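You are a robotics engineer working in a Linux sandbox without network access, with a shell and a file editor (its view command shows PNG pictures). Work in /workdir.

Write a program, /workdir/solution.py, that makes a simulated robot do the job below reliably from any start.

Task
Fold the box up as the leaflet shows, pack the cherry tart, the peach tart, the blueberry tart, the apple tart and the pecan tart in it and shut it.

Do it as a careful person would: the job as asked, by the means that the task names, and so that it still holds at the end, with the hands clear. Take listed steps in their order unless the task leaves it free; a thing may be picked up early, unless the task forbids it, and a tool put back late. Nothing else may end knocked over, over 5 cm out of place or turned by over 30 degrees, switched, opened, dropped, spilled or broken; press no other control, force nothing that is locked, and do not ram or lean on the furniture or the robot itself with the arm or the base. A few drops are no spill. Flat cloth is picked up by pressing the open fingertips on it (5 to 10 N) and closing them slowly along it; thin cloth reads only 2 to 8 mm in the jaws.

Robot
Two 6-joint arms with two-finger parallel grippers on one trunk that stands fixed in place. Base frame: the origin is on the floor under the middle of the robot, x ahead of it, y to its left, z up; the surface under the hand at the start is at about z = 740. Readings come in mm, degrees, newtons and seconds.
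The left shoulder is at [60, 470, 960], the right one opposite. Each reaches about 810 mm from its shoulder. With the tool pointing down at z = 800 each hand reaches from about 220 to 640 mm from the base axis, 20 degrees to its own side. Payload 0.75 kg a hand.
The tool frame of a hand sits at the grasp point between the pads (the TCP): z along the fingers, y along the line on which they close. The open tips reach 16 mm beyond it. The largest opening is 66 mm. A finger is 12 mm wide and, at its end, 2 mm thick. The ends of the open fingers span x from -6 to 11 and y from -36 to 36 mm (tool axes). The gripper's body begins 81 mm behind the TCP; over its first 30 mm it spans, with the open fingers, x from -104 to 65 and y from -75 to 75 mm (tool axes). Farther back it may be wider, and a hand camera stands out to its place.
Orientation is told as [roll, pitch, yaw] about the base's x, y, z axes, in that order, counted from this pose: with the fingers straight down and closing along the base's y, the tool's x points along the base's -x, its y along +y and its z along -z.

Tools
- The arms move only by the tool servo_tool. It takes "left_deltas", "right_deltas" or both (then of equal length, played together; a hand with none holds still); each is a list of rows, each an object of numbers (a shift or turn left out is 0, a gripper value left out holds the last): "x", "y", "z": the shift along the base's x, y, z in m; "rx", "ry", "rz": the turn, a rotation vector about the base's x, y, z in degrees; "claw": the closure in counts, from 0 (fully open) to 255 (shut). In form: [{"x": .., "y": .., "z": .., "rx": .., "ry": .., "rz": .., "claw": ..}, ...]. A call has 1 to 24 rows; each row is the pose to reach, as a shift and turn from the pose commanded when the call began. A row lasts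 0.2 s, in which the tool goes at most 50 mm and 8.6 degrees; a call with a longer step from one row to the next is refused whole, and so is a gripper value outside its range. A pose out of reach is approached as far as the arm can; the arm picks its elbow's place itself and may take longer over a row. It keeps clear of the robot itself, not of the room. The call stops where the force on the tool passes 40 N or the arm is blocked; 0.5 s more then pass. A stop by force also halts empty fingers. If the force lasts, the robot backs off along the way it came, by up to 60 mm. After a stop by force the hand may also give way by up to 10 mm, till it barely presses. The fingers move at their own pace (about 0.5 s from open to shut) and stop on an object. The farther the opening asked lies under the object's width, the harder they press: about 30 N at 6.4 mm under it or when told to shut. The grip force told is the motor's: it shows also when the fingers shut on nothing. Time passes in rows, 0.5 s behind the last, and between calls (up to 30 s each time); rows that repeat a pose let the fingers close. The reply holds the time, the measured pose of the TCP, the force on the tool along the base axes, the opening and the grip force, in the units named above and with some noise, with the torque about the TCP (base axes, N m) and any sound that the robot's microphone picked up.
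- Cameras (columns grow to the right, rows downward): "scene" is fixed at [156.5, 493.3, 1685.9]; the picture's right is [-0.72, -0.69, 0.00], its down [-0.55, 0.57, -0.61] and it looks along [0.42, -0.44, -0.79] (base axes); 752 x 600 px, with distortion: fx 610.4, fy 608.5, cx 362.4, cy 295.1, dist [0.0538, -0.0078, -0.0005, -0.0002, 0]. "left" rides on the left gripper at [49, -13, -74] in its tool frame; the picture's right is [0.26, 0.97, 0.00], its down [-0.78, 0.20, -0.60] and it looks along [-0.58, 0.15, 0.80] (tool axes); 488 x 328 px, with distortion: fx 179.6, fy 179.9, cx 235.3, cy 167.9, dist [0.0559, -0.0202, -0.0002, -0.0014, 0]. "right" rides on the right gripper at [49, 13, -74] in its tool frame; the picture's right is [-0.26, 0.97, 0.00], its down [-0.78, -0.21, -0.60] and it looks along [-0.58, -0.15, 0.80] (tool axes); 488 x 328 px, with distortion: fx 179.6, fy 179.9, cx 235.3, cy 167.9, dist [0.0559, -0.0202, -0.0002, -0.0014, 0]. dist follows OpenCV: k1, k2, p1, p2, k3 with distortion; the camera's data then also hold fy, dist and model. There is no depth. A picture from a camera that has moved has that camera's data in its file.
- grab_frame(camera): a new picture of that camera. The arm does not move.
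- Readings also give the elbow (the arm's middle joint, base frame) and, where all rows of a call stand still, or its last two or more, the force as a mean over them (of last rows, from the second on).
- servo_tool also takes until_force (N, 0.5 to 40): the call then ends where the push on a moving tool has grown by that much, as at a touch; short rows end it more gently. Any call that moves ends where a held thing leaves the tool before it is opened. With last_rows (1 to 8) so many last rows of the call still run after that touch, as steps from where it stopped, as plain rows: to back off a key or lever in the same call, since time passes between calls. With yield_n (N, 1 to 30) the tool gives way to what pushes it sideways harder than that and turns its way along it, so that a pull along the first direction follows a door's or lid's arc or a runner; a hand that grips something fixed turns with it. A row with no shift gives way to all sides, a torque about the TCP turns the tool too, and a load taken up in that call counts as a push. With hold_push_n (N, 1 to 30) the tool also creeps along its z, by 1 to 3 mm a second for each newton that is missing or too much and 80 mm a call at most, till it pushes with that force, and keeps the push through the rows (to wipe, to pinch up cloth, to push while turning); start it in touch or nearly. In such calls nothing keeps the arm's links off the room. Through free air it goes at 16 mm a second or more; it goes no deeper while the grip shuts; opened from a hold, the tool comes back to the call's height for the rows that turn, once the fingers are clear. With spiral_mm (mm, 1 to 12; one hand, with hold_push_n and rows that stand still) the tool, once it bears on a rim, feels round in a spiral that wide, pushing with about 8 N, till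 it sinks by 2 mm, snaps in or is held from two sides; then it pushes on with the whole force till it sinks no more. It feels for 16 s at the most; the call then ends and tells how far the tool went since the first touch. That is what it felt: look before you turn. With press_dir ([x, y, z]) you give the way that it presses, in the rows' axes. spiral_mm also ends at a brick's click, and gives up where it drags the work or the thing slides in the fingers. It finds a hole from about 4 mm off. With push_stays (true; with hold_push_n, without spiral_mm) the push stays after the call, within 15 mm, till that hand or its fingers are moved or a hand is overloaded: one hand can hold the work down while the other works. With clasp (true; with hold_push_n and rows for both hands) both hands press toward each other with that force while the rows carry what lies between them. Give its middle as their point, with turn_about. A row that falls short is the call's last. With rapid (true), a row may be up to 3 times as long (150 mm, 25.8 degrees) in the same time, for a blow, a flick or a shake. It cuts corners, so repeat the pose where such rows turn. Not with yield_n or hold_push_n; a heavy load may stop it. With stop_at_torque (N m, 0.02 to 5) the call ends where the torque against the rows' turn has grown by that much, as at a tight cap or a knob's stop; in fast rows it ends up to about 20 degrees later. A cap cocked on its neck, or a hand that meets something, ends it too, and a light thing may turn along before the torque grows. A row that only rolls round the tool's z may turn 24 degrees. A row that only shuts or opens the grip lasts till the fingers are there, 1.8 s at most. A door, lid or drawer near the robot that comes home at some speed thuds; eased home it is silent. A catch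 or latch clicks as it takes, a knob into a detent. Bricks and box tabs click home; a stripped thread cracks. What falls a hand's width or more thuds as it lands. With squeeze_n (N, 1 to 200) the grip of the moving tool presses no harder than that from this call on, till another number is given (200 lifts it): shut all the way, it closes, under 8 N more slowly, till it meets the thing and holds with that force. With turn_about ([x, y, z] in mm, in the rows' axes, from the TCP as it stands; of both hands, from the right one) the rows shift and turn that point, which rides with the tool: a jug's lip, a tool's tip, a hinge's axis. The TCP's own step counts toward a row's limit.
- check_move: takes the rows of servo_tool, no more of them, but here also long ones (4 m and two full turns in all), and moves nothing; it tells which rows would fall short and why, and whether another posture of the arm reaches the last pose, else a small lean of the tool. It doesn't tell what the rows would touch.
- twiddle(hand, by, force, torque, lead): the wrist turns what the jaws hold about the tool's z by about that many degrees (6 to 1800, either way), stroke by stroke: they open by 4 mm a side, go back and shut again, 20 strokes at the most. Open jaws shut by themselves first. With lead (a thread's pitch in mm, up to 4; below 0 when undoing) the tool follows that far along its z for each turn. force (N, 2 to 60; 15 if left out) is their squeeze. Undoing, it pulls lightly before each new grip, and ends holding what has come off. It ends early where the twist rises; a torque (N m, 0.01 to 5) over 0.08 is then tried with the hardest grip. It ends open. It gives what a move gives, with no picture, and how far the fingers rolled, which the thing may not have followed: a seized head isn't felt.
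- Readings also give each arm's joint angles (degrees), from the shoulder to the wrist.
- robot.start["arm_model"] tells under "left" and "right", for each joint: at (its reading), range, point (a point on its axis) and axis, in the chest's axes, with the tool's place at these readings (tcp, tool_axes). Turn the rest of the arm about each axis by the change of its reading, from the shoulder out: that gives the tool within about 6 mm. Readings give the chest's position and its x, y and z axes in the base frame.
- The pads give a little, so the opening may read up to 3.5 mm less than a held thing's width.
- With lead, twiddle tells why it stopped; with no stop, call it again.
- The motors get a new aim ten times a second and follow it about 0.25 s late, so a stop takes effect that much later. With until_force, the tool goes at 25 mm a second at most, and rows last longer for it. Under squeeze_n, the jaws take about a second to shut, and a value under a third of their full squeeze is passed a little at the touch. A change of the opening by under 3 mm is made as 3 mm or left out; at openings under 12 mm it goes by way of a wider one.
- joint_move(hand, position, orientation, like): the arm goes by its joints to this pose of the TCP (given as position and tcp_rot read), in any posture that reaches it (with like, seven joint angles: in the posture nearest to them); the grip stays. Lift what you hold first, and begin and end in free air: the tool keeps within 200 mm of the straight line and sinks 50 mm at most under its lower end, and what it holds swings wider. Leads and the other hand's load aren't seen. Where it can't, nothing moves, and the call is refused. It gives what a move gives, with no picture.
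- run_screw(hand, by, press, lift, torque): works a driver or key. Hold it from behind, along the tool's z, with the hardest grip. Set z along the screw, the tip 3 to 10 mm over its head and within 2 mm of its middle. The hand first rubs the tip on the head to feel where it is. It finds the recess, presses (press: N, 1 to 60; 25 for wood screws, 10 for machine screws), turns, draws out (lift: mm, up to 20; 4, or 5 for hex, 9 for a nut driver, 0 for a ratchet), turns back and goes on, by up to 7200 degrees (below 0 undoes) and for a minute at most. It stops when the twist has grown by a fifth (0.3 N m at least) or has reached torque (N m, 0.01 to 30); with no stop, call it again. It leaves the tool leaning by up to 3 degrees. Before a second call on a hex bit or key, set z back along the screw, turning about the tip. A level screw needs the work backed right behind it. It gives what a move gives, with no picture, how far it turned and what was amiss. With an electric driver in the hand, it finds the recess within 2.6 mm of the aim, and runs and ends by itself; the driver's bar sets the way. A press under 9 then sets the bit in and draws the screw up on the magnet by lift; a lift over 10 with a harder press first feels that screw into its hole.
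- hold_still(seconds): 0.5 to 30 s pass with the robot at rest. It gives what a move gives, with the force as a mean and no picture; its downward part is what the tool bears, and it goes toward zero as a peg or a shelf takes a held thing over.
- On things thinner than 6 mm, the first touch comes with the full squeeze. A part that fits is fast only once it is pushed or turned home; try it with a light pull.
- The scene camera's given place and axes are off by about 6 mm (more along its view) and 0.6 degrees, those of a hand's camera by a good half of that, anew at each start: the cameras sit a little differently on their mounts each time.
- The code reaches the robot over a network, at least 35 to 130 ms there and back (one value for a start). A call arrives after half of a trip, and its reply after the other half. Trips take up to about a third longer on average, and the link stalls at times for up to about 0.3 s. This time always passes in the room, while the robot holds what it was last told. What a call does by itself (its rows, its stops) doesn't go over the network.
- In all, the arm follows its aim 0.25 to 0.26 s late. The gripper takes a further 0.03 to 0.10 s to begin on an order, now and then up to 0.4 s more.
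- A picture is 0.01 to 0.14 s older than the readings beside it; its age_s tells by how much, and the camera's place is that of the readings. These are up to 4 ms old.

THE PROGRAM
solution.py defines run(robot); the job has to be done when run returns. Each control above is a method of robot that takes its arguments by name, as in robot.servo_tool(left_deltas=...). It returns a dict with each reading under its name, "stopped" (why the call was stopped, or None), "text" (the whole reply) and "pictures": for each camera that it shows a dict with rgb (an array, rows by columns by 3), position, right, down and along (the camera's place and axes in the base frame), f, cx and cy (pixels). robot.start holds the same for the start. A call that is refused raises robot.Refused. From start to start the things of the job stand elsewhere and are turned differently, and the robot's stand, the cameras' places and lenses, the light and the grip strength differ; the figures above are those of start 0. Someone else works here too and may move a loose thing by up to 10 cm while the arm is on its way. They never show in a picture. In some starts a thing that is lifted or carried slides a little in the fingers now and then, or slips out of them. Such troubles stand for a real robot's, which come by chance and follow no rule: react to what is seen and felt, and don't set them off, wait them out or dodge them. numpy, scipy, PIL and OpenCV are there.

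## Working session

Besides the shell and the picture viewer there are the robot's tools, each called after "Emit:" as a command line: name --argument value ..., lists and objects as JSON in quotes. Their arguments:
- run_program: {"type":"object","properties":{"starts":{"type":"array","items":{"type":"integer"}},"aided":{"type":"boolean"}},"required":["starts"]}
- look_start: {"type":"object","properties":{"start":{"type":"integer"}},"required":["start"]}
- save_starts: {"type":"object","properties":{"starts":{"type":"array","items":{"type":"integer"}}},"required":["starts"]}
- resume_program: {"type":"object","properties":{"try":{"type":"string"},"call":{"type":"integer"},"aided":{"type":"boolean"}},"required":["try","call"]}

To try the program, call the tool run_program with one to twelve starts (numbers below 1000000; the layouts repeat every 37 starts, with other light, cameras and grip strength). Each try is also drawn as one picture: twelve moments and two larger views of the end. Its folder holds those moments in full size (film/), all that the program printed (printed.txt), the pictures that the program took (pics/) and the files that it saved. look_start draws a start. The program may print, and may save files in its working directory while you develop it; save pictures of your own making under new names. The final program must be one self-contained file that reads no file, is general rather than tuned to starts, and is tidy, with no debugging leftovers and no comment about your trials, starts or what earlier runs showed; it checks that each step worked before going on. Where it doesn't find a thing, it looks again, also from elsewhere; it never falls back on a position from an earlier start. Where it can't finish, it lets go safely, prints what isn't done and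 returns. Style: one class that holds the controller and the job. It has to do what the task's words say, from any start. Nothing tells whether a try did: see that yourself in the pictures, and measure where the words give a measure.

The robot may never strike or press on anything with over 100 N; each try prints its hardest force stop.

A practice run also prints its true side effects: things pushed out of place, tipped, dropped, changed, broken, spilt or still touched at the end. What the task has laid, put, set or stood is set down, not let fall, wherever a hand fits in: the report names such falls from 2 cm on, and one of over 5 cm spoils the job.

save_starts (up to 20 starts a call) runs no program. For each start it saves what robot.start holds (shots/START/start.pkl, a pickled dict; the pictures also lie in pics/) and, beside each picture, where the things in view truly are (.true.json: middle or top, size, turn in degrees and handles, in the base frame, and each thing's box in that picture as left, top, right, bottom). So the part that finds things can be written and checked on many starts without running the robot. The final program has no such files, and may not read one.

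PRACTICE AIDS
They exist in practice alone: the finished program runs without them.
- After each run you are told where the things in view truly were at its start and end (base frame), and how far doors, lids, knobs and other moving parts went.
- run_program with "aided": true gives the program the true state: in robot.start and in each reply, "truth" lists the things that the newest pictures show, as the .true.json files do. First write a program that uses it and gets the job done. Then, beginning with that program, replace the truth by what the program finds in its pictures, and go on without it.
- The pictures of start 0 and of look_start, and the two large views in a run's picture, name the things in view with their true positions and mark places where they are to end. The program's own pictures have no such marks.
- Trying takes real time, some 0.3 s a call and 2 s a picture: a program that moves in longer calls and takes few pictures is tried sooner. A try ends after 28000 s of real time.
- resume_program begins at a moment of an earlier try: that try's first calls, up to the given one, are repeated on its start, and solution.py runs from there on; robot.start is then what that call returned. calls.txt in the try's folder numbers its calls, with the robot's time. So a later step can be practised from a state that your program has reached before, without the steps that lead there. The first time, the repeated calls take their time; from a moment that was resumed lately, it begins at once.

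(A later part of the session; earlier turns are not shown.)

```bash
cd /workdir; cat src/f_steps.py
```

```text
    # ---- Holding and shifting the box ----

    def end_of(self, hand):
        """The sign of the box's y at the end where a hand works."""
        return -1 if hand == self.front else 1

    def lengthwise(self, hand, tilt, upright=True, skew=0.0):
        """Tool axes for fingers that point along the box from the hand's own end.

        Upright jaws have one finger above the other; skew turns the fingers away from the robot."""
        azimuth = -self.end_of(hand) * (90 + skew * self.near)
        return facing(azimuth, tilt, 90 * SIDE[hand] * upright)

    def reaching(self, hand, point, roll=0.0):
        """Tool axes, in the box frame, with which a hand gets to a place at ease."""
        out = self.to_base(point) - vec(60, 470 * SIDE[hand], 0)
        tilt = np.degrees(np.arcsin(np.clip((np.hypot(*out[:2]) - 440) / 216, 0.1, 0.62)))
        return self.axes.T @ facing(heading(out), tilt, roll)

    def hold(self, hand, force=16.0, x=0.0, y=45.0, tilt=35.0):
        """Press the box's floor on the table."""
        spot = vec(x, y * self.end_of(hand), CARD)
        there = np.linalg.norm(self.aimed(hand) - spot) < 80 and np.any(self.arms[hand].force)
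        self.press(hand, *spot[:2], self.lengthwise(hand, tilt, skew=15), 14 if there else 90, force)

    def hold_tray(self, force=16.0):
        """Press the floor from over the front wall."""
        self.hold(self.front, force, y=10, tilt=28)

    def stand_back(self, hand, distance=190.0, height=130.0):
        self.let_up(hand)
        self.travel(hand, (0, distance * self.end_of(hand), height), self.lengthwise(hand, 30), height=height)

    def slide_to(self, x, y, yaw):
        """Slide the box over the table under the hands that press on it."""
        holds = {hand: self.aimed(hand)[:2] for hand in HANDS if np.any(self.arms[hand].force)}
        start = vec(*self.origin[:2], heading(self.axes[:, 0]))
        change = vec(x - start[0], y - start[1], wrap(yaw - start[2]))
        count = int(max(np.hypot(*change[:2]) / 6, abs(change[2]) / 2, 4))
        turns = {hand: self.arms[hand].goal[1] for hand in holds}
        rows = {hand: [] for hand in holds}
        for t in np.arange(1, count + 3) / count:
            before = {hand: self.to_base((*spot, 0)) for hand, spot in holds.items()}
            self.set_frame(*(start + change * min(t, 1)))
            for hand, spot in holds.items():
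                row = self.rows(hand, (*spot, CARD + 1), self.axes.T @ turns[hand])[-1]
                shift = self.to_base((*spot, 0)) - before[hand]
                row.force = 2.8 * shift / (np.linalg.norm(shift) + 0.5) - 7 * Z
                rows[hand].append(row)
        self.play(rows)

    def slip_beneath(self, hand, x, y):
        """Get a lower finger under a flat panel's edge while the other hand tips the box up by a side."""
        other, k, end = HANDS[hand == 'left'], self.near, self.end_of(hand)
        low, R = (3, SIDE[hand], 16), self.lengthwise(other, 32, upright=False)
        self.stand_back(hand, abs(y) + 20, 80)
        self.let_up(other)
        grip, pivot, tipped = vec(91.5 * k, -30 * end, 34), vec(-91.5 * k, 0, 0), about_y(-7 * k)
        self.travel(other, grip + 45 * Z, R, GRASP, 56, height=85)
        self.look(other)
        self.travel(hand, (x, y + 12 * end, 14), self.lengthwise(hand, 42), low, WIDE, height=60)
        self.move(other, grip, tip=GRASP, step=15)
        self.move(other, grip, tip=GRASP, opening=0, least=4)
        self.move(other, pivot + tipped @ (grip - pivot), tipped @ R, GRASP, step=5)
        self.move(hand, [(x, y + 10 * end, 5), (x, y - 8 * end, 5), (x, y - 15 * end, 11)], tip=low, step=5)
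        self.attempt(other, grip, R, GRASP, step=5)
        self.move(other, grip, tip=GRASP, opening=50, least=2)
        self.hold(other, y=60) if other == self.back else self.hold_tray()
        self.look(other)
        return low

    # ---- Folding ----

    def lift_ear(self, k):
        """Pick a flat front ear up by friction on its edge and get the lower finger under it."""
        hand, ear, edge = self.front, ('front ear', k), (113 * k, -152.2)
        low = (3, SIDE[hand], 16)
        for attempt in range(6):
            spot = vec(edge[0], edge[1] - 1, 0)
            self.travel(hand, spot - 5 * Y + 11 * Z, self.lengthwise(hand, 9), low, WIDE, height=9 if attempt else 80)
            self.move(hand, spot - 5 * Y + 3 * Z, tip=low, step=3)
            spot[2] = self.touch_down(hand, low)
            self.move(hand, spot, tip=low, step=1)
            self.move(hand, spot, tip=low, force=3.5 * Y, least=4)
            self.move(hand, spot + 2 * Z, tip=low, step=0.3)
            arc = [spot + 58.7 * vec(0, 1 - cos(a), sin(a)) for a in np.linspace(5, 32, 5)]
            self.move(hand, arc, tip=low, force=vec(0, 2.6, -1), step=1.7)
            self.wait(1)
            self.move(hand, spot + vec(0, -12, 20), self.lengthwise(hand, 30), low, force=(0, 0, 0), step=5)
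            self.look(hand, ear)
            if self.angles[ear] > 5:
                self.move(hand, spot + vec((0, -7, 6), (0, -4, 2), (0, 5, 2), (0, 12, 5)), tip=low, step=3)
                return low
        raise Trouble('an ear cannot be picked up')

    def start_side(self, k):
        """Raise a side by its front ear until it stays a little up, and flatten the ear again."""
        hand, side, ear = self.front, ('side', k), ('front ear', k)
        low = self.lift_ear(k)
        bend = 56 if k == self.near else 50
        R = self.lengthwise(hand, 90 - bend) @ about_y(-10 * k * self.near)
        turns = np.arange(0, 51, 5)
        grips = [on_panel(ear, {side: a, ear: bend}, 118 * k, -135) for a in turns]
        axes = np.array([folded(side, {side: a})[0] @ R for a in turns])
        self.move(hand, [on_panel(ear, {ear: a}, 118 * k, -130, 0) for a in (15, 30, 40)], tip=low, step=6)
        self.move(hand, grips[0], R, GRASP, opening=0, step=5)
        self.move(hand, grips[1:], axes[1:], GRASP, step=5)
        self.wait(2)
        self.move(hand, grips[-1], tip=GRASP, opening=40, least=3)
        self.move(hand, grips[-1] - 45 * axes[-1][:, 2] + 20 * Z, tip=GRASP, step=12)
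        self.angles.update({side: 22, ear: 30})
        spot = on_panel(ear, {side: 19}, 103 * k, -140, CARD)
        self.travel(hand, spot + vec(0, 10, 45), self.lengthwise(hand, 25), opening=0, height=70)
        self.move(hand, [spot + vec(0, 3, 15), spot], step=5)
        self.move(hand, spot, force=(0, 0, -3), least=3)
        self.let_up(hand)
        self.angles.update({side: 15, ear: 10})
        self.look(hand, side, ear)

    def overfold_side(self, k):
        """Push a side far over and keep it there, so that it springs back to upright."""
        hand, side, inward = self.front, ('side', k), -k * X
        R, outer = about_y(4 * k) @ self.lengthwise(hand, 25, upright=False), (8, -k, 16)

        def rim(a):
            return np.maximum(on_panel(side, {side: a}, 139.8 * k, -65, 0) + vec(-k, 0, -12), (-200, -200, 2))

        def face(a):
            return on_panel(side, {side: a}, 127 * k, -65, 0)

        start = self.angles[side]
        self.travel(hand, rim(start) - 7 * inward, R, outer, WIDE, height=70)
        self.move(hand, rim(start), tip=outer, force=1.5 * inward, step=2)
        self.move(hand, [rim(a) for a in np.linspace(start + 4, 75, 9)], tip=outer, step=2.5)
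        self.look(hand)
        self.move(hand, [face(a) for a in np.linspace(90, 145, 7)], tip=outer, step=4,
                  force=9 * (inward * sin(150) + Z * cos(150)))
        self.wait(12)
        self.look(hand)
        self.move(hand, [face(a) for a in range(140, 89, -10)] + [(106 * k, -65, 42), (108 * k, -65, 80)],
                  tip=outer, force=(0, 0, 0), step=10)
        self.angles.update({side: 90, ('front ear', k): -8, ('back ear', k): -20})
        self.look(hand, side)

    def fold_ear(self, hand, k):
        """Sweep an ear in with one finger and keep it there past the right angle."""
        end = self.end_of(hand)
        ear, outer = ('front ear' if end < 0 else 'back ear', k), (3, k * end, 16)
        R = self.lengthwise(hand, 42 if k != self.near and end > 0 else 32, upright=False)

        def spot(a, r=40.0):
            return vec(k * (94 - r * sin(a)), end * (93.5 + r * cos(a)), 16)

        turns = np.linspace(-30, 140, 12)
        self.travel(hand, spot(-55, 44), about_y(2 * k) @ R, outer, WIDE, height=70)
        self.move(hand, [spot(a) for a in turns], np.array([about_y(k * min(2, 12 - a / 6)) @ R for a in turns]),
                  outer, np.interp(turns, (30, 90), (WIDE, 30)), step=8)
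        self.wait(5)
        self.look(hand)
        self.move(hand, [spot(120), spot(100), spot(80), spot(72) + 60 * Z], tip=outer, step=15)
        self.angles[ear] = 87
        self.look(hand, ear)

    def raise_front(self):
        hand = self.front
        low = self.slip_beneath(hand, 20 * self.near, -196.8)
        turns = np.arange(10, 91, 10)
        arc = [on_panel('inner', {'front': a, 'top': a / 12, 'inner': a / 12}, (20 - a / 5) * self.near, -177, 0)
               for a in turns]
        self.move(hand, arc, np.array([self.lengthwise(hand, max(42 - a / 4, 28)) for a in turns]), low, step=8)
        self.wait(3)
        self.look(hand)
        self.move(hand, [(0, -135, 85), (0, -160, 125)], tip=low, step=12)
        self.angles.update(front=50, top=1, inner=1)

    def roll_front(self):
        """Roll the inner wall over the ears with the upper finger, while the lower one backs the front wall."""
        hand = self.front
        high, low = (3, -SIDE[hand], 16), (3, SIDE[hand], 16)
        if self.angles['top'] + self.angles['inner'] < 45:
            turns = np.linspace(26, 159, 12)
            self.move(hand, [(0, -190, 125), (0, -185, 65)], self.lengthwise(hand, 28), high, 24, step=20)
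            self.move(hand, [(0, -150, 72), (0, -125, 81), (0, -100, 86)], tip=high, step=8)
        else:
            turns = np.linspace(98, 159, 6)
            self.travel(hand, (0, -140, 28), self.lengthwise(hand, 58), low, WIDE, height=110)
            self.move(hand, (0, -99, 30), tip=low, step=6)
        tilts = np.interp(turns, (90, 150), (28, -20))
        arc = np.array([on_panel('inner', {'front': 90, 'top': min(0.8 * a, 95), 'inner': a - min(0.8 * a, 95)},
                                 0, -189, 0) for a in turns])
        gapes = np.where(tilts > 0, (arc[:, 1] + 99) / cos(tilts),
                         (arc[:, 1] + 99) * cos(tilts) + (arc[:, 2] - 50) * sin(tilts))
        self.attempt(hand, arc, np.array([self.lengthwise(hand, t) for t in tilts]), high, np.maximum(gapes, 24),
                     force=(0, -1, -3), step=5)
        self.look(hand)
        # Jaws that lean back lift the wall as they close, so that its tabs slide over the floor.
        self.attempt(hand, (0, -88, 18), tip=high, opening=19, force=(0, 0, 0), step=1.5, least=8, squeeze_n=25)
        self.look(hand)
        self.attempt(hand, self.aimed(hand), opening=0, least=6, squeeze_n=13)
        self.look(hand)
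        self.attempt(hand, (0, -93, 25), self.lengthwise(hand, -3), step=3)
        self.attempt(hand, (0, -93, 21), force=(0, 0, -10), step=1, least=6)
        self.look(hand)
        self.attempt(hand, self.place(hand), opening=40, force=(0, 0, 0), least=3, squeeze_n=200)
        self.move(hand, (0, -92, 64), step=15)
        self.look(hand, 'front', 'top', 'inner')
        if self.angles['front'] > 80:
            self.move(hand, (0, -90, 60), self.lengthwise(hand, 5), opening=0, least=3)
            self.attempt(hand, (0, -90, 51.5), step=3)
            self.attempt(hand, (0, -90, 51.5), force=(0, 0, -20), least=8)
            self.let_up(hand)
            self.look(hand, 'front', 'top', 'inner')

    def wing_grip(self, k, angles, splay):
        """Place and axes for a pinch on the front end of a wing."""
        wing = ('wing', k)
        flat = facing(-90 - splay * k, 90, 90 * SIDE[self.back] * k * self.near)
        return on_panel(wing, angles, 117 * k, 299), folded(wing, angles)[0] @ flat

    def follow(self, hand, poses, **how):
        self.move(hand, [pose[0] for pose in poses], np.array([pose[1] for pose in poses]), GRASP, **how)

    def raise_back(self):
        """Lift the lid by its near wing and stand the back wall up.  The wing stays in the fingers."""
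        hand, k = self.back, self.near
        low = self.slip_beneath(hand, 110 * k, 312.6)
        self.move(hand, [on_panel(('wing', k), {'back': 0.6 * a, 'lid': 0.4 * a}, 112 * k, 290, 0)
                         for a in range(8, 41, 8)], tip=low, step=10)
        self.look(hand)
        self.follow(hand, [self.wing_grip(k, {'back': 32, 'lid': 18}, 25)], opening=0, step=6)
        self.look(hand)
        self.follow(hand, [self.wing_grip(k, {'back': 32 + 58 * t, 'lid': 18 - 15 * t}, 25)
                           for t in np.linspace(0.1, 1, 10)], step=12)
        self.wait(6)
        self.look(hand)
        self.follow(hand, [self.wing_grip(k, {'back': a, 'lid': 0}, 25) for a in (80, 70, 60)], step=15)
        self.angles.update(back=60, lid=0)

    def fold_wing(self, k, splay):
        """Turn a pinched wing over, lower the lid and let go."""
        hand, wing = self.back, ('wing', k)
        start = vec(self.angles['back'], self.angles['lid'], 0)
        self.follow(hand, [self.wing_grip(k, dict(zip(('back', 'lid', wing), angles)), splay)
                           for angles in np.linspace(start, (60, 0, 130), 14)[1:]], step=12)
        self.wait(4)
        self.look(hand, use=False)
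        back = [self.wing_grip(k, {'back': 60 - 15 * t, 'lid': -6 * t, wing: 130 - 45 * t}, splay)
                for t in np.linspace(0.2, 1, 5)]
        self.follow(hand, back, step=12)
        self.move(hand, back[-1][0], tip=GRASP, opening=44, least=3)
        self.move(hand, back[-1][0] - 100 * back[-1][1][:, 2], tip=GRASP, step=15)
        self.angles.update({wing: 75, 'back': 42, 'lid': -8})
        self.look(hand, 'back', 'lid', wing)

    def squeeze_wing(self, k):
        """Squeeze a wing down on the lid between the jaws, so that it springs back to just past upright."""
        hand, wing = self.back, ('wing', k)
        roll = -SIDE[hand]
        under, rest = (3, -roll, 16), dict(self.angles)
        lifted = {'back': rest['back'] + 8, 'lid': rest['lid'] + 6}

        def pose(angles, lean, y=292.0, below=1.0):
            return (on_panel('lid', angles, 63.5 * k, y, -below),
                    folded(wing, {**angles, wing: 180 - lean})[0] @ facing(-90, 90, 90 * roll))

        def follow(poses, **how):
            self.move(hand, [p[0] for p in poses], np.array([p[1] for p in poses]), under, **how)

        leans, gapes = (50, 35, 15, 0, 0), (64, 48, 35, 25, 13)
        self.swing(hand, *pose(rest, 65, 400, 28), under, WIDE)
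        follow([pose(rest, 65, below=28), pose(lifted, 65, below=5)], step=15)
        self.look(hand, use=False)
        follow([pose(lifted, lean) for lean in leans], opening=gapes, step=5)
        self.wait(7)
        self.show(hand, under)
        self.look(hand, use=False)
        follow([pose(lifted, lean) for lean in leans[-2::-1]] + [pose(rest, 55, below=28)],
               opening=(*gapes[-2::-1], WIDE), step=12)
        follow([pose(rest, 55, 400, 28)], step=20)
        self.angles[wing] = 93
        self.look(hand, 'back', 'lid', wing)

    def take(self, hand, grip):
        """Come along the fingers to a grip on a panel that stands free, and pinch it."""
        point, R = grip()
        self.travel(hand, point - 75 * R[:, 2], R, GRASP, WIDE, height=point[2] + 75)
        self.look(hand, 'back', 'lid')
        point, R = grip()
        self.follow(hand, [(point - 45 * R[:, 2], R), (point, R)], step=15)
        self.move(hand, point, tip=GRASP, opening=0, least=4)

    def fold_flap(self):
        hand = self.back

        def grip(angles):
            return on_panel('flap', angles, 0, 360), folded('flap', angles)[0] @ self.lengthwise(hand, 90)

        self.take(hand, lambda: grip(self.angles))
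        poses = [grip({**self.angles, 'flap': a}) for a in range(10, 101, 10)]
        self.follow(hand, poses, step=12)
        self.wait(3)
        self.show(hand, GRASP)
        self.look(hand, use=False)
        self.follow(hand, poses[-2:4:-1], step=15)
        self.move(hand, poses[5][0], tip=GRASP, opening=40, least=3)
        self.move(hand, poses[5][0] - 60 * poses[5][1][:, 2], tip=GRASP, step=15)
        self.angles['flap'] = 57

    def swing_lid(self):
        """Push the lid most of the way over, while the other hand keeps the box from sliding."""
        front, back = self.front, self.back
        rest = vec(self.angles['back'] - 10, self.angles['lid'])

        def behind(wall, lid, y=250.0):
            return on_panel('lid', {'back': wall, 'lid': lid}, 0, y, -1)

        self.let_up(front)
        self.travel(front, (0, -112, 30), self.lengthwise(front, 56), opening=0, height=110)
        self.move(front, (0, -100, 30), step=6)
        self.travel(back, behind(*rest, 360), self.lengthwise(back, 72), opening=0, height=220)
        self.move(back, [behind(*a) for a in np.linspace((*rest, 295), (82, max(6, rest[1]), 250), 7)], step=15)
        self.look(front, use=False)
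        self.move(back, [behind(86, a) for a in np.linspace(max(6, rest[1]) + 8, 66, 8)],
                  np.array([self.lengthwise(back, t) for t in np.linspace(70, 50, 8)]), step=10)
        self.show(back)
        self.look(front, use=False)
        self.angles.update(back=86, lid=68)

    def tuck_flap(self):
        """Take the lid's corner between the fingers, push the flap in, lower the lid and press it home."""
        front, back = self.front, self.back
        high = (3, -SIDE[front], 16)

        def corner(*stages, above=0.0, **how):
            points, turns, gapes = [], [], []
            for lid, flap in stages:
                angles = {'back': 88, 'lid': lid, 'flap': flap}
                top = on_panel('lid', angles, 0, 303, 0)
                span = top - on_panel('flap', angles, 0, 356, 0)
                points.append(top + above * Z)
                turns.append(self.lengthwise(front, heading(span[1:])))
                gapes.append(np.linalg.norm(span))
            return self.rows(front, points, np.array(turns), high, gapes, **how)

        self.move(front, [(0, -165, 60), (0, -165, 160)], step=25)
        self.play({front: corner((66, 54), above=30, step=25)})
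        self.play({front: corner((66, 54), (72, 54), step=5)})
        self.look(front, use=False)
        self.move(back, self.aimed(back) + vec(0, 15, 25), step=10)
        self.move(back, [(0, 120, 100), (0, 120, 40)], self.lengthwise(back, 40), step=25)
        self.look(back, use=False)
        stand = vec(0, 100, 40)
        self.move(back, stand, step=5)
        rows = corner((72, 70), (72, 88), (73, 108), force=(0, 1.7, 0), step=7)
        self.play({front: rows, back: self.rows(back, stand, force=(0, -1.7, 0), least=len(rows))})
        self.show(front, high);self.show(back)
        self.look(front, use=False)
        self.play({front: corner((77, 106), (85, 102), step=3)})
        self.show(front, high);self.show(back)
        self.look(front, use=False)
        top = self.aimed(front, high)
        rows = self.rows(front, [top, top], np.array([self.lengthwise(front, t) for t in (33, 12)]), high, (34, 60),
                         force=(0, 0, 0), step=4)
        self.play({front: rows, back: self.rows(back, stand + 3 * Y, force=(0, 0, 0), least=len(rows))})
        self.look(front, use=False)
        self.move(front, (0, -61.5, 53), tip=high, step=4)
        self.move(front, (0, -61.5, 52), tip=high, force=(0, 0, -6), least=4)
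        self.wait(6)
        self.show(front, high)
        self.look(front, use=False)
        self.move(back, self.aimed(back) + vec(0, 25, 25), force=(0, 0, 0), step=8)
        self.let_up(front)
        self.look(front, use=False)
        self.stand_back(front)
        self.stand_back(back)
        self.look(front, 'back', 'lid')
```

```bash
cd /workdir; cat src/a_vision.py src/a_wtarts.py
```

```text
# ---- Seeing the box: its model's edges are matched with the pictures' ----

def solid(panel, outline, top=CARD, white=True):
    """A convex piece of the blank: its planes, which of them are white, and points along its edges."""
    corners = np.c_[outline, np.zeros(len(outline))]
    creases = [PANELS[other][1:3] for other in PANELS if other != 'floor' and panel in (other, PANELS[other][0])]
    planes, points = [(*Z, top, white), (*-Z, 0, white)], []
    for a, b in zip(corners, np.roll(corners, -1, 0)):
        along, count = unit(b - a), int(np.linalg.norm(b - a) / 5)
        normal = np.cross(along, Z) * np.sign(np.cross(along, Z) @ (a - corners.mean(0)))
        planes.append((*normal, normal @ a, any(abs((a + b) / 2 @ n - at) < 1.7 for n, at in creases)))
        points += [(*a + (b - a) * (i + 0.5) / count + z * Z, *along) for i in range(count) for z in (0, CARD)]
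    return list(PANELS).index(panel), np.array(planes), np.array(points)


SOLIDS = [solid(panel, PANELS[panel][3]) for panel in PANELS]
for sign in (-1, 1):
    SOLIDS += [solid('inner', vec((33.7, -196.7), (34.5, -199.8), (67, -199.8), (67.8, -196.7)) * (sign, 1)),
               solid('floor', vec((32, -91.2), (32, -86.9), (68.8, -86.9), (68.8, -91.2)) * (sign, 1), 3.05, False)]
SAMPLES = np.vstack([points for _, _, points in SOLIDS])
OWNERS = np.concatenate([np.full(len(points), owner) for owner, _, points in SOLIDS])
DIRECTIONS = 12


def picture(camera, data, q):
    """A picture with its lens, and for each direction how plainly white card gives way to brown."""
    rgb = data['rgb'].astype(np.float32)
    red, blue = (cv2.GaussianBlur(rgb[..., channel], (0, 0), 0.7) + 6 for channel in (0, 2))
    hue = cv2.GaussianBlur(np.log(red / blue), (0, 0), 1.0)
    fall, browning = (np.dstack([cv2.Sobel(image, -1, 1, 0), cv2.Sobel(image, -1, 0, 1)]) / 8
                      for image in (-blue, hue))
    steepness = np.linalg.norm(fall, axis=2) + 1e-6
    fall /= steepness[..., None]
    strength = steepness / cv2.GaussianBlur(blue, (0, 0), 4) * np.clip((fall * browning).sum(2) / 0.025, 0, 1) / 0.08
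    edges = np.array([strength * np.maximum(fall @ np.float32((cos(a), sin(a))), 0) ** 6
                      for a in np.arange(DIRECTIONS) * 360 / DIRECTIONS])
    light = rgb.max(2) / np.percentile(rgb.max(2), 90)
    dark = (light < 0.25) | (light < 0.42) & (hue < np.median(hue[light > 0.9]) + 0.12)
    robot = cv2.dilate(cv2.morphologyEx(dark.astype(np.uint8), cv2.MORPH_OPEN, np.ones((7, 7))), np.ones((5, 5)))
    clear = np.pad(robot[2:-2, 2:-2] == 0, 2)
    lens = np.array([[data['f'], 0, data['cx']], [0, data['fy'], data['cy']], [0, 0, 1]])
    return SimpleNamespace(camera=camera, q=q, rgb=rgb, edges=edges * clear, clear=clear, lens=lens,
                           distortion=vec(*data['dist']), widened={})


def camera_pose(shot, belief):
    """A camera's place and axes in the base frame."""
    p, R = (np.zeros(3), np.eye(3)) if shot.q is None else forward(shot.camera, shot.q + belief['bias', shot.camera])
    mount = belief['mount', shot.camera]
    return p + R @ mount[:3], R @ belief['axes', shot.camera] @ turn(mount[3:])


def project(shot, belief, points):
    """The pixels of points in the base frame; far outside the picture for what lies behind."""
    eye, axes = camera_pose(shot, belief)
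    x, y, z = np.moveaxis((points - eye) @ axes, -1, 0)
    x, y = x / np.maximum(z, 1e-3), y / np.maximum(z, 1e-3)
    k1, k2, p1, p2, _ = shot.distortion
    r2 = np.minimum(x * x + y * y, 3.2)
    grow = 1 + r2 * (k1 + k2 * r2)
    return np.stack([x * grow + 2 * p1 * x * y + p2 * (r2 + 2 * x * x),
                     y * grow + 2 * p2 * x * y + p1 * (r2 + 2 * y * y)], -1) * np.diag(shot.lens)[:2] + shot.lens[:2, 2]


def at_pixels(image, pixels, *layer):
    """An image's values at the nearest pixels; those outside get the border's."""
    column, row = np.moveaxis(np.clip(pixels + 0.5, 0, vec(*image.shape[:-3:-1]) - 1).astype(int), -1, 0)
    return image[(*layer, row, column)]


def in_base(box, points):
    return points @ about_z(box[2]).T + vec(*box[:2], TABLE)


def placed(belief):
    """The rotation and the shift of every panel."""
    return tuple(map(np.array, zip(*(folded(panel, belief) for panel in PANELS))))


def edge_ends(placing, chosen, signs=1):
    """Points on the box's edges and their neighbours 1 mm along them, in the box frame."""
    R, shift = placing[0][OWNERS[chosen]], placing[1][OWNERS[chosen]]
    points = np.einsum('nij,nj->ni', R, SAMPLES[chosen, :3]) + shift
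    return np.array([points, points + (np.einsum('nij,nj->in', R, SAMPLES[chosen, 3:]) * signs).T])


def cast(eye, rays, placing):
    """How far rays get before they meet the box, and whether they meet it where it is white."""
    depth, white = np.full(len(rays), np.inf), np.zeros(len(rays), bool)
    for owner, planes, _ in SOLIDS:
        normals = planes[:, :3] @ placing[0][owner].T
        rate = normals @ rays.T + 1e-12
        reach = (planes[:, 3] + normals @ (placing[1][owner] - eye))[:, None] / rate
        entries = np.where(rate < 0, reach, -np.inf)
        entry = entries.max(0)
        met = (entry > 0) & (entry < depth) & (entry < np.where(rate > 0, reach, np.inf).min(0))
        depth[met], white[met] = entry[met], planes[entries[:, met].argmax(0), 4]
    return depth, white


def expected_edges(shot, belief, chosen=None):
    """The samples at which a camera should see white meet brown, and which way round."""
    chosen = np.arange(len(SAMPLES)) if chosen is None else chosen
    placing, box = placed(belief), belief['box']
    eye = (camera_pose(shot, belief)[0] - vec(*box[:2], TABLE)) @ about_z(box[2])
    points, ahead = edge_ends(placing, chosen)
    distance = np.linalg.norm(points - eye, axis=1)
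    rays = (points - eye) / distance[:, None]
    across = np.cross(rays, ahead - points)
    across *= 0.6 / shot.lens[0, 0] / (np.linalg.norm(across, axis=1, keepdims=True) + 1e-9)
    depth, white = (a.reshape(2, -1) for a in cast(eye, np.vstack([rays - across, rays + across]), placing))
    seen = (white[0] != white[1]) & (depth.min(0) > distance - 6)
    return chosen[seen], np.where(white[0], 1, -1)[seen]


def edge_pixels(shot, belief, ends):
    """Where edges show, their normals toward the brown side, the nearest direction, and their weights."""
    pixels, ahead = project(shot, belief, ends)
    along = ahead - pixels
    length = np.linalg.norm(along, axis=-1) + 1e-9
    normals = along[..., ::-1] * (-1, 1) / length[..., None]
    direction = np.rint(heading(np.moveaxis(normals, -1, 0)) * DIRECTIONS / 360).astype(int) % DIRECTIONS
    return pixels, normals, direction, np.minimum(length, 1) * at_pixels(shot.clear, pixels)


def support(shot, belief, ends, leeway):
    """How well a picture bears edges out, given some mm of leeway."""
    distance = np.linalg.norm(camera_pose(shot, belief)[0] - in_base(belief['box'], np.zeros(3)))
    leeway = int(np.ceil(leeway * shot.lens[0, 0] / max(distance, 180)))
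    if leeway not in shot.widened:
        disc = cv2.getStructuringElement(cv2.MORPH_ELLIPSE, (2 * leeway + 1,) * 2)
        shot.widened[leeway] = np.array([cv2.GaussianBlur(cv2.dilate(np.minimum(layer, 1), disc), (0, 0), leeway / 2)
                                         for layer in shot.edges])
    pixels, _, direction, weights = edge_pixels(shot, belief, ends)
    return np.sum(weights * (at_pixels(shot.widened[leeway], pixels, direction) - 0.3), axis=-1)


def carried_by(panels):
    """Which samples lie on some panels or on those that hang from them."""
    def carried(panel):
        return panel is not None and (panel in panels or carried(PANELS[panel][0]))

    return np.array([carried(panel) for panel in PANELS])[OWNERS]


def search_place(shots, belief, reach, swing, step, doubtful=()):
    """The box's place, out of a grid round the believed one, that the pictures bear out best."""
    shifts = np.arange(-(reach // step), reach // step + 1) * step
    shifts = np.array([(x, y, 0) for x in shifts for y in shifts])
    turns = np.arange(-(swing * 3 // step), swing * 3 // step + 1) * step / 3
    scores = np.zeros((len(turns), len(shifts)))
    sure = np.flatnonzero(~carried_by(doubtful))
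    for shot in shots:
        chosen, signs = expected_edges(shot, belief, sure)
        every = len(chosen) // 150 + 1
        ends = edge_ends(placed(belief), chosen[::every], signs[::every])
        for row, yaw in zip(scores, turns):
            trials = in_base(belief['box'] + yaw * Z, ends)[:, None] + shifts[:, None]
            row += every * support(shot, belief, trials, 0.7 * step)
    row, column = np.unravel_index(scores.argmax(), scores.shape)
    return {**belief, 'box': belief['box'] + shifts[column] + turns[row] * Z}, scores.max()


def search_angles(shots, belief, grid, leeway):
    """The angles of some panels, out of a grid, that the pictures bear out best."""
    samples = np.flatnonzero(carried_by(grid))[::3]

    def score(trial):
        return sum(support(shot, trial, in_base(trial['box'], edge_ends(
            placed(trial), *expected_edges(shot, trial, samples))), leeway) for shot in shots)

    return max(({**belief, **dict(zip(grid, angles))} for angles in product(*grid.values())), key=score)


def match(shot, belief, reach):
    """For each edge that should show, the best edge in the picture within some pixels of it."""
    chosen, signs = expected_edges(shot, belief)
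    ends = in_base(belief['box'], edge_ends(placed(belief), chosen, signs))
    pixels, normals, direction, weights = edge_pixels(shot, belief, ends)
    steps = np.arange(-reach, reach + 0.1, 0.5)
    lines = (pixels[:, None] + normals[:, None] * steps[:, None]).astype(np.float32)
    profiles = np.zeros(lines.shape[:2])
    for layer in np.unique(direction):
        own = lines[direction == layer]
        profiles[direction == layer] = cv2.remap(shot.edges[layer], own[..., 0], own[..., 1], cv2.INTER_CUBIC)
    before, peaks, after = profiles[:, :-2], profiles[:, 1:-1], profiles[:, 2:]
    merit = np.minimum(peaks, 1) * (peaks >= before) * (peaks > after) * (1 - 0.6 * (steps[1:-1] / reach) ** 2)
    best = np.arange(len(merit)), merit.argmax(1)
    bend = np.minimum(before[best] - 2 * peaks[best] + after[best], -1e-6)
    offsets = steps[best[1] + 1] + np.clip((before[best] - after[best]) / bend / 4, -0.5, 0.5)
    kept = weights > 0
    return SimpleNamespace(shot=shot, chosen=chosen[kept], signs=signs[kept], normals=normals[kept],
                           targets=(pixels + normals * offsets[:, None])[kept], weights=weights[kept],
                           found=(merit[best] > 0.25)[kept])


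def misses(seen, belief, placing):
    points = in_base(belief['box'], edge_ends(placing, seen.chosen)[0])
    return np.sum((project(seen.shot, belief, points) - seen.targets) * seen.normals, axis=1)


def adjust(matches, belief, prior, spreads, noise, rounds=2):
    """Robust least squares on the entries of a belief that have a spread.  Also tells their errors."""
    widths = np.hstack(list(spreads.values()))
    cuts = np.cumsum([np.size(spread) for spread in spreads.values()])[:-1]
    x, x0 = (np.hstack([source[key] for key in spreads]) for source in (belief, prior))
    weights = np.concatenate([seen.weights * seen.found for seen in matches])

    def entries(x):
        return {key: part if len(part) > 1 else part[0] for key, part in zip(spreads, np.split(x, cuts))}

    def residuals(x):
        trial = {**belief, **entries(x)}
        placing = placed(trial)
        return np.concatenate([misses(seen, trial, placing) for seen in matches])

    for _ in range(rounds):
        r = residuals(x)
        J = np.array([residuals(x + 0.01 * step) - r for step in np.eye(len(x))]) / 0.01
        change = np.zeros(len(x))
        for _ in range(5):
            trust = weights / (noise ** 2 + (r + change @ J) ** 2) / 4
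            information = (J * trust) @ J.T + np.diag(widths ** -2.0)
            change = -np.linalg.solve(information, J @ (trust * r) + (x - x0) / widths ** 2)
        x = x + change
    return {**belief, **entries(x)}, entries(np.sqrt(np.diag(np.linalg.inv(information))))


def refine(shots, belief, prior, spreads, reaches=(6, 4, 2.5)):
    """Match and adjust in turns.  Tells the belief, its errors and the last matches."""
    for reach in reaches:
        matches = [match(shot, belief, reach) for shot in shots]
        belief, errors = adjust(matches, belief, prior, spreads, reach / 4, 1)
    return belief, errors, matches


def agreement(matches, belief, panels=PANELS):
    """How much edge of some panels lies where it should in the pictures, and how much should show."""
    placing, numbers = placed(belief), [list(PANELS).index(panel) for panel in panels]
    shown = [seen.weights * np.isin(OWNERS[seen.chosen], numbers) for seen in matches]
    return (sum(own @ (seen.found & (np.abs(misses(seen, belief, placing)) < 1.5)) for own, seen in zip(shown, matches)),
            sum(own.sum() for own in shown))


# ---- Seeing the tarts: a disc of filling in a ring of crust ----

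FILLINGS = {'cherry': (112, 38, 38), 'peach': (195, 122, 42), 'blueberry': (50, 42, 56),
            'apple': (178, 152, 72), 'pecan': (85, 58, 43)}
CRUST, GROUND = (160, 120, 68), (140, 115, 80)
DISC, FACE = 20.5, 8.0  # the filling's radius, and its height over the tart's middle


def tint(rgb):
    red, green, blue = np.moveaxis(np.log(np.maximum(rgb, 0) + 8), -1, 0)
    return np.float32([3 * (green - red), 1.5 * (blue - green), 0.6 * green])


def tint_at(shot, belief, points):
    return tint(cv2.remap(shot.rgb, project(shot, belief, points).astype(np.float32), None, cv2.INTER_LINEAR))


def measure_tart(shot, belief, name, middle):
    """Fit a circle to a filling near a place.

    Tells the share of the circle that shows, the tart's middle at the height given, and its middle
    as its apparent size has it."""
    contrast = tint(vec(*CRUST)) - tint(vec(*FILLINGS[name]))
    spokes = np.array([(cos(a), sin(a), 0) for a in range(0, 360, 9)])
    design, circle = spokes + Z, vec(0, 0, DISC)
    for reach in (9, 5, 3):
        radii = np.r_[np.arange(10), circle[2] + np.arange(-reach - 1.5, reach + 1.6, 0.5)]
        points = middle + vec(*circle[:2], FACE) + spokes[:, None] * radii[:, None]
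        crust = np.tensordot(contrast / (contrast @ contrast), tint_at(shot, belief, points), 1)
        crust = cv2.GaussianBlur(np.clip(crust[:, 10:] - np.median(crust[:, :10]), 0, 0.9), (5, 1), 0)
        rise = crust[:, 6:] - crust[:, :-6]
        lengths, plain = radii[13:-3][rise.argmax(1)] + spokes @ circle, rise.max(1) > 0.25
        for _ in range(5):
            trust = design.T * plain / (1 + ((lengths - design @ circle) / (reach / 3)) ** 2)
            circle += np.linalg.solve(trust @ design + np.eye(3) / 10, trust @ (lengths - design @ circle))
    eye, face = camera_pose(shot, belief)[0], middle + vec(*circle[:2], FACE)
    share = np.mean(plain & (np.abs(lengths - design @ circle) < 1.6)) * (abs(circle[2] - DISC) < 4.5)
    return share, face - FACE * Z, eye + (face - eye) * DISC / circle[2] - FACE * Z


def find_tarts(shots, belief, middle, reach, least=0.7):
    """The tarts that some pictures show near a place, each with its middle."""
    steps = np.arange(-reach - 30, reach + 30, 2.5)
    grid = middle + np.stack(np.meshgrid(steps, steps, 0.0, indexing='ij'), -1)[:, :, 0]
    r = np.hypot(*np.mgrid[-11:12, -11:12]) * 2.5
    weight = np.float32((r < 29) * np.where(r < 16, 0.4, 1))
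    weight /= weight.sum()

    def mean(image, factor=1.0):
        return cv2.filter2D(image, -1, weight * factor)

    sightings = []
    for shot in shots:
        layers = tint_at(shot, belief, grid + FACE * Z)
        variance = np.maximum(sum(mean(layer ** 2) - mean(layer) ** 2 for layer in layers), 0)
        for name, filling in FILLINGS.items():
            model = tint(np.dstack([np.interp(r, DISC + vec(-1, 2, 4, 6), channel)
                                    for channel in zip(filling, CRUST, CRUST, GROUND)]))
            model -= np.sum(model * weight, axis=(1, 2), keepdims=True)
            expected = np.sum(model ** 2 * weight)
            likeness = sum(map(mean, layers, model)) / np.sqrt(expected * (variance + expected / 10))
            peaks = (likeness > 0.35) & (likeness == cv2.dilate(likeness, np.ones((15, 15))))
            for score, place in zip(likeness[peaks], grid[peaks]):
                share, place, _ = measure_tart(shot, belief, name, place)
                if share > least:
                    sightings.append((score + share, name, place))
    found = {}
    for _, name, place in sorted(sightings, key=lambda sighting: -sighting[0]):
        if name not in found and all(np.linalg.norm(place - other) > 40 for other in found.values()):
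            found[name] = place
    return found
```

```bash
cd /workdir; cat src/z_dev.py dev/steps.py dev/f3.py dev/f5.py dev/f6.py; cat tools/vl.py; cat tools/mk.sh tools/dr.sh
```

```text
import builtins,pickle,traceback
np.set_printoptions(precision=1,suppress=True,linewidth=200)
OUT=open('out.txt','w')
def print(*a,**k): builtins.print(*a,**k,file=OUT,flush=True)
NAMES={'front':'front wall','top':'wall top','inner':'inner wall','back':'back wall','lid':'lid','flap':'lid flap'}
for s_,n_ in ((-1,'left'),(1,'right')):
    for k_,m_ in (('side','side'),('front ear','front ear'),('back ear','back ear'),('wing','lid wing')): NAMES[k_,s_]=n_+' '+m_
SHORT={k:(k if isinstance(k,str) else {'side':'S','front ear':'FE','back ear':'BE','wing':'W'}[k[0]]+'-+'[k[1]>0]) for k in NAMES}
class Logged:
    def __init__(s,r): s.r=r;s.start=r.start;s.Refused=r.Refused;s.log=[];s.job=None
    def __getattr__(s,name):
        f=getattr(s.r,name)
        def call(**k):
            r=f(**k);j=s.job
            s.log.append(dict(kind='pic' if name=='grab_frame' else name,r={a:v for a,v in (j.state if name=='grab_frame' else r).items() if a not in('pictures','truth')},pics=r.get('pictures',{}),truth=r.get('truth'),
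                arms={h:dict(vars(a)) for h,a in j.arms.items()},frame=(j.origin,j.axes),angles=dict(j.angles),extra={k:getattr(j,k) for k in ('front','back','near','clicked')}))
            if name!='check_move':
                for l in r.get('text','').split('\n'):
                    if 'sound' in l or 'click' in l or 'out of reach' in l or 'thud' in l: print(f'   !{len(s.log)}',l[:160])
                if r.get('stopped'): print(f'   !{len(s.log)}',r['stopped'][:100])
            return r
        return call
DQ16={'left':vec(.05,.07,-.29,-.05,.7,5.51),'right':vec(.25,.41,-.74,-.65,.05,7.14)}
def true_frame(truth):
    T={t['name'][4:]:t for t in truth or []};A=[];B=[]
    if '' in T: A.append((0,0));B.append(T['']['centre'][:2])
    for n,p in {'left side':(-91.5,0),'right side':(91.5,0),'front wall':(0,-96.5),'back wall':(0,96.5)}.items():
        if n in T: A.append(p);B.append(T[n]['pivot'][:2])
    if len(A)<2: return (*B[0],T['']['yaw']) if '' in T else None
    A=np.array(A,float);B=np.array(B);a=A-A.mean(0);c=B-B.mean(0)
    yaw=heading(((a*c).sum(),(a[:,0]*c[:,1]-a[:,1]*c[:,0]).sum()));return (*(B.mean(0)-about_z(yaw)[:2,:2]@A.mean(0)),yaw)
def true_angles(truth):
    T={t['name'][4:]:t for t in truth or []};A={k:T[n]['now'] for k,n in NAMES.items() if n in T};f=true_frame(truth)
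    if 'flap' in A and 'back' in A and 'lid' not in A and f:
        d=(vec(*T['lid flap']['pivot'])-vec(f[0],f[1],TABLE))@about_z(f[2])-on_panel('back',A,0,145);A['lid']=wrap(heading(d[1:])-A['back'])
    return A
class Dev(BoxJob):
    def peek(s,cam='scene',tag='',use=True):
        r=s.robot.grab_frame(camera=cam);f=true_frame(r.get('truth'));A=true_angles(r.get('truth'));o=''
        if f: o='(%.1f %.1f %.1f)'%(*s.to_box(vec(f[0],f[1],0))[:2],wrap(f[2]-heading(s.axes[:,0])))
        if f and use: s.set_frame(*f)
        if use: s.angles.update(A)
        tl=[t['tilt'] for t in r.get('truth') or [] if t['name']=='box' and t['tilt']]
        print(f'[{len(s.robot.log)} {cam[0]} {tag}]',o,*(['tilt',*tl] if tl else []),' '.join(f'{SHORT[k]}={a:.0f}' for k,a in A.items() if abs(a)>.7));return r
    def show(s,h,tip=TIP,tag=''):
        print(f'#{len(s.robot.log)} {h[0]} {tag} goal',s.aimed(h,tip),'err',s.place(h,tip)-s.aimed(h,tip),'F',np.round(vec(*s.state[h+'_force'])@s.axes).astype(int),'op',s.state[h+'_opening'])
def dev(cls):
    def run(robot):
        r=Logged(robot);j=cls(r);r.job=j
        try: j.go()
        except Exception as e: print('EXC',repr(e),*[f'\n  {f.name}: {f.line[:130]}' for f in traceback.extract_tb(e.__traceback__) if f.name not in('run','move','play','command','<dictcomp>','send','swing','go')][-3:])
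        print('time',j.state['time_s'],'calls',len(r.log));pickle.dump(r.log,open('log.pkl','wb'))
    return run
def unplain(o):
    if isinstance(o,dict): return {k:unplain(v) for k,v in o.items()}
    if isinstance(o,tuple): return np.array(o[1]) if o[0]=='A' else tuple(unplain(v) for v in o[1])
    return o
def restore(s):
    S=unplain(STATE);s.origin,s.axes=S['frame'];s.angles=S['angles'];s.state={**S['r'],'text':''};vars(s).update(S['extra'])
    for h in HANDS: vars(s.arms[h]).update(S['arms'][h])
Dev.restore=restore
class S(Dev):
    def boot(s):
        for h in HANDS: s.arms[h].bias=DQ16[h];s.take_over(h)
        s.set_frame(400,15,176);s.peek('scene');s.peek('left');s.peek('right')
    def look(s,hand,*panels,use=True):
        import sys;A=dict(s.angles);s.peek(hand,sys._getframe(1).f_code.co_name)
        if 'back' in panels: s.peek('scene')
        s.angles.update({p:a for p,a in A.items() if p not in panels})
    def sides(s):
        F,B=s.front,s.back
        for k in (-s.near,s.near): s.hold(B,x=55*k);s.look(B);s.start_side(k);s.hold(B);s.overfold_side(k)
    def ears(s):
        F,B=s.front,s.back
        for k in (-s.near,s.near): s.fold_ear(F,k)
        s.stand_back(B);s.hold(F,10);s.look(F)
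        for k in (-s.near,s.near): s.fold_ear(B,k)
    def wall(s):
        s.raise_front()
        for i in range(2):
            s.roll_front()
            if s.angles['top']>85: break
    def lid(s):
        F,B,k=s.front,s.back,s.near
        s.raise_back();s.fold_wing(k,25);s.squeeze_wing(k)
        s.slide_to(370,0,heading(s.axes[:,0]));s.hold_tray();s.look(F)
        s.take(B,lambda:s.wing_grip(-k,s.angles,22));s.fold_wing(-k,22);s.squeeze_wing(-k);s.fold_flap();s.look(B,'back','lid')
class E(S):
    def go(s):
        s.boot()
        for h,p in (('left',(0,-120)),('right',(0,150))): s.press(h,*p,s.reaching(h,vec(*p,0)),force=7)
        s.slide_to(415,35,187);s.let_up('left');s.let_up('right');s.look('right')
        s.sides();s.ears();s.wall();s.lid();s.shut()
run=dev(E)
class E(S):
    def tarts(s,cam):
        r=s.peek(cam,use=False)
        T={t['name'][:-5]:vec(*t['centre']) for t in r.get('truth') or [] if t['name'].endswith('tart')}
        s.T.update(T);return T
    def pack(s,hand,name,slot):
        c=s.to_box(s.T[name]);out=s.T[name]-vec(60,470*SIDE[hand],0)
        tilt=float(np.degrees(np.arcsin(np.clip((np.hypot(*out[:2])-530)/216,0.2,0.6))))
        R=s.axes.T@facing(heading(out),tilt,0);G=(3,0,13)
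        s.travel(hand,c+120*Z,R,G,WIDE,height=215);s.tarts(hand)
        s.move(hand,c+45*Z,tip=G);s.tarts(hand);c=s.to_box(s.T[name])
        s.move(hand,[c+15*Z,c],tip=G,step=10);s.show(hand,G);s.tarts(hand)
        s.move(hand,c,tip=G,opening=0,least=8,squeeze_n=3.5);s.show(hand,G)
        s.move(hand,c+40*Z,tip=G,step=12);T=s.tarts(hand);print('in hand',s.to_box(s.T[name])-s.place(hand,G),s.state[hand+'_grasp_force'])
        R=s.lengthwise(hand,tilt,upright=False)
        s.travel(hand,(*slot,80),R,G,height=215 if hand==s.back else 90);s.show(hand,G);s.tarts(hand);print('in hand',s.to_box(s.T[name])-s.place(hand,G))
        s.move(hand,[(*slot,30),(*slot,14.5)],tip=G,step=10);s.show(hand,G);s.tarts(hand);print('at',s.to_box(s.T[name]))
        s.move(hand,(*slot,14.5),tip=G,opening=58,least=3)
        s.move(hand,(*slot,80),tip=G,step=15);s.tarts(hand);print('left',s.to_box(s.T[name]))
    def go(s):
        s.restore();s.angles.update(back=30,lid=0);s.T={};F,B=s.front,s.back
        s.slide_to(405,0,180);s.let_up(F);s.stand_back(F,190,220);s.look(F)
        for h in HANDS:
            for x,t in ((330,5),(480,15),(630,28)):
                R=s.axes.T@facing(0,t,0);s.travel(h,s.to_box(vec(x,450*SIDE[h],760))-300*R[:,2],R,GRASP,WIDE,height=215);s.tarts(h)
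        if not s.T: s.T=dict(cherry=vec(596,-591,760),peach=vec(568,-506,760),blueberry=vec(531,-424,760),apple=vec(508,412,760),pecan=vec(471,499,760))
        for h,n,slot in ((B,'cherry',(0,0)),(B,'peach',(-38,46)),(B,'blueberry',(38,46)),(F,'apple',(-38,-46)),(F,'pecan',(38,-46))):
            s.pack(h,n,slot)
            if n=='blueberry': s.travel(B,(0,400,230),s.lengthwise(B,30),height=230)
        s.attempt(F,s.aimed(F),squeeze_n=200);s.attempt(B,s.aimed(B),squeeze_n=200)
        s.stand_back(F,100,220);s.look(F);s.peek('right');s.peek('scene');s.peek('left')
run=dev(E)
class E(S):
    def view(s,h,x,y,az,tilt,roll,dist):
        k=SIDE[h];R=facing(az*k,tilt,roll*k);s.swing(h,vec(x,y*k,0)-dist*R[:,2],R,GRASP,WIDE)
    def go(s):
        for i,v in enumerate(((330,450,0,5,0,320),(480,450,0,12,0,320),(370,170,0,5,0,320),(400,120,-90,35,0,170),(340,150,-90,50,90,150),(470,160,-90,10,90,100),(430,170,-45,20,-30,130))):
            for h in HANDS: s.view(h,*v)
            s.wait(0.5)
            for c in HANDS+('scene',)*(i in(0,2,4)): s.peek(c,use=False)
run=dev(E)
"offline vision bench"
import sys,glob,pickle,time,os;sys.path.insert(0,'tools')
from mont import mont
for f in sorted(glob.glob('src/a_*.py')): exec(open(f).read())
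_z=open('src/z_dev.py').read();exec(_z[_z.index('NAMES='):_z.index('class Logged')]);exec(_z[_z.index('DQ16='):_z.index('class Dev')])
np.set_printoptions(precision=2,suppress=True,linewidth=200)
def load(r): return pickle.load(open(sorted(glob.glob('runs/'+r+'*'))[-1]+'/log.pkl','rb'))
def qof(r,h): return inverse(h,vec(*r[h+'_position']),Rotation.from_euler('xyz',r[h+'_tcp_rot'],degrees=True).as_matrix()@DOWN,np.delete(vec(*r[h+'_joint angles']),2))
def shot_of(e):
    (k,c),=e['pics'].items();s=picture(k,c,None if k=='scene' else qof(e['r'],k));s.e=e;return s
def nominal(n):
    s=pickle.load(open(f'shots/{n}/start.pkl','rb')) if isinstance(n,int) else n;B={p:0. for p in PANELS}
    for k,c in s['pictures'].items():
        M=Rotation.from_matrix(np.array([c['right'],c['down'],c['along']]).T).as_matrix()
        if k=='scene': B['axes',k]=M;B['mount',k]=vec(*c['position'],0,0,0)
        else: B['axes',k]=forward(k,qof(s,k))[1].T@M;B['mount',k]=vec(48.7,-12.8*SIDE[k],-74,0,0,0);B['bias',k]=np.zeros(6)
    return B
def draw(shot,B,tag='',sc=1,reach=2.5):
    im=shot.rgb[:,:,::-1].astype(np.uint8);im=(im*np.where(shot.clear,1,.6)[...,None]+np.where(shot.clear[...,None],0,(50,0,0))).astype(np.uint8)
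    m=match(shot,B,reach);r=misses(m,B,placed(B));uv=project(shot,B,in_base(B['box'],edge_ends(placed(B),m.chosen)[0]));o=np.zeros(2)
    if shot.camera=='scene':
        c=project(shot,B,in_base(B['box'],vec(0,80,30)));o=np.clip(c-(244,164),0,(752-488,600-328)).astype(int);im=im[o[1]:o[1]+328,o[0]:o[0]+488]
    im=cv2.resize(im,None,fx=sc,fy=sc,interpolation=cv2.INTER_CUBIC)
    for p,f,x in zip(uv,m.found,r): cv2.circle(im,tuple((((p-o+.5)*sc-.5)*16).astype(int)),int(12*max(1,sc/1.5)),(0,200,0) if f and abs(x)<1 else (0,200,255) if f else (0,0,255),-1,cv2.LINE_AA,4)
    if shot.camera!='scene': im=cv2.rotate(im,cv2.ROTATE_180)
    cv2.putText(im,str(tag),(5,20),0,.6,(0,0,255),2);return im
def show(ims,c=3,s=1): cv2.imwrite('v/a.png',mont(ims,c,s))
def calibrate(S,B0,verbose=False):
    B0={**B0,'box':vec(400,0,180)}
    B,_=max((search_place([s],B0,225,180,15) for s in S[5:8]),key=lambda f:f[1]);M=[]
    for s in S:
        b,_=search_place([s],B,60,12,8);sp={'box':vec(30,30,10),('mount',s.camera):vec(5,5,5,1,1,1)}
        if s.q is not None: sp['bias',s.camera]=vec(1,1,1,1,1,6)
        b,_,m=refine([s],b,b,sp,(10,7,5,3,2.5));g,t=agreement(m,b)
        if g>max(60,.7*t): M+=m
    sp={'box':vec(30,30,10),('mount','scene'):vec(8,8,8,1,1,1)}
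    for h in HANDS: sp['bias',h]=vec(.6,.6,.8,.8,1,6);sp['mount',h]=vec(2.5,2.5,2.5,.4,.4,.4)
    b=B
    for noise in (20,5,1.5): b,er=adjust(M,b,B,sp,noise,1)
    b,er,M=refine(S,b,B,sp,(4,2.5))
    return b,er,M
def truths(L,A=None):
    "true frame and angles at every picture, carried forward"
    A={p:0. for p in PANELS} if A is None else dict(A);out={};f=None
    for i,e in enumerate(L):
        if e['pics']:
            A.update(true_angles(e['truth']));f=true_frame(e['truth']) or f
            if f: out[i+1]={**A,'box':vec(*f)}
    return out
#!/bin/bash
# mk.sh dev/x.py : build an experiment
cd /workdir; cat src/[a-y]_*.py src/z_dev.py "$@" | sed "s/hand cannot reach its place')/hand cannot reach its place', asked.round())/" > solution.py
#!/bin/bash
# dr.sh start dev/x.py ... : dry-run an experiment, leave the real build in solution.py
cd /workdir; s=$1; shift; tools/mk.sh "$@"; cp solution.py /tmp/real.py
sed -i 's/if self.angles\[ear\] > 5:/if True:/' solution.py; python3 tools/dry.py $s; cp /tmp/real.py solution.py
```

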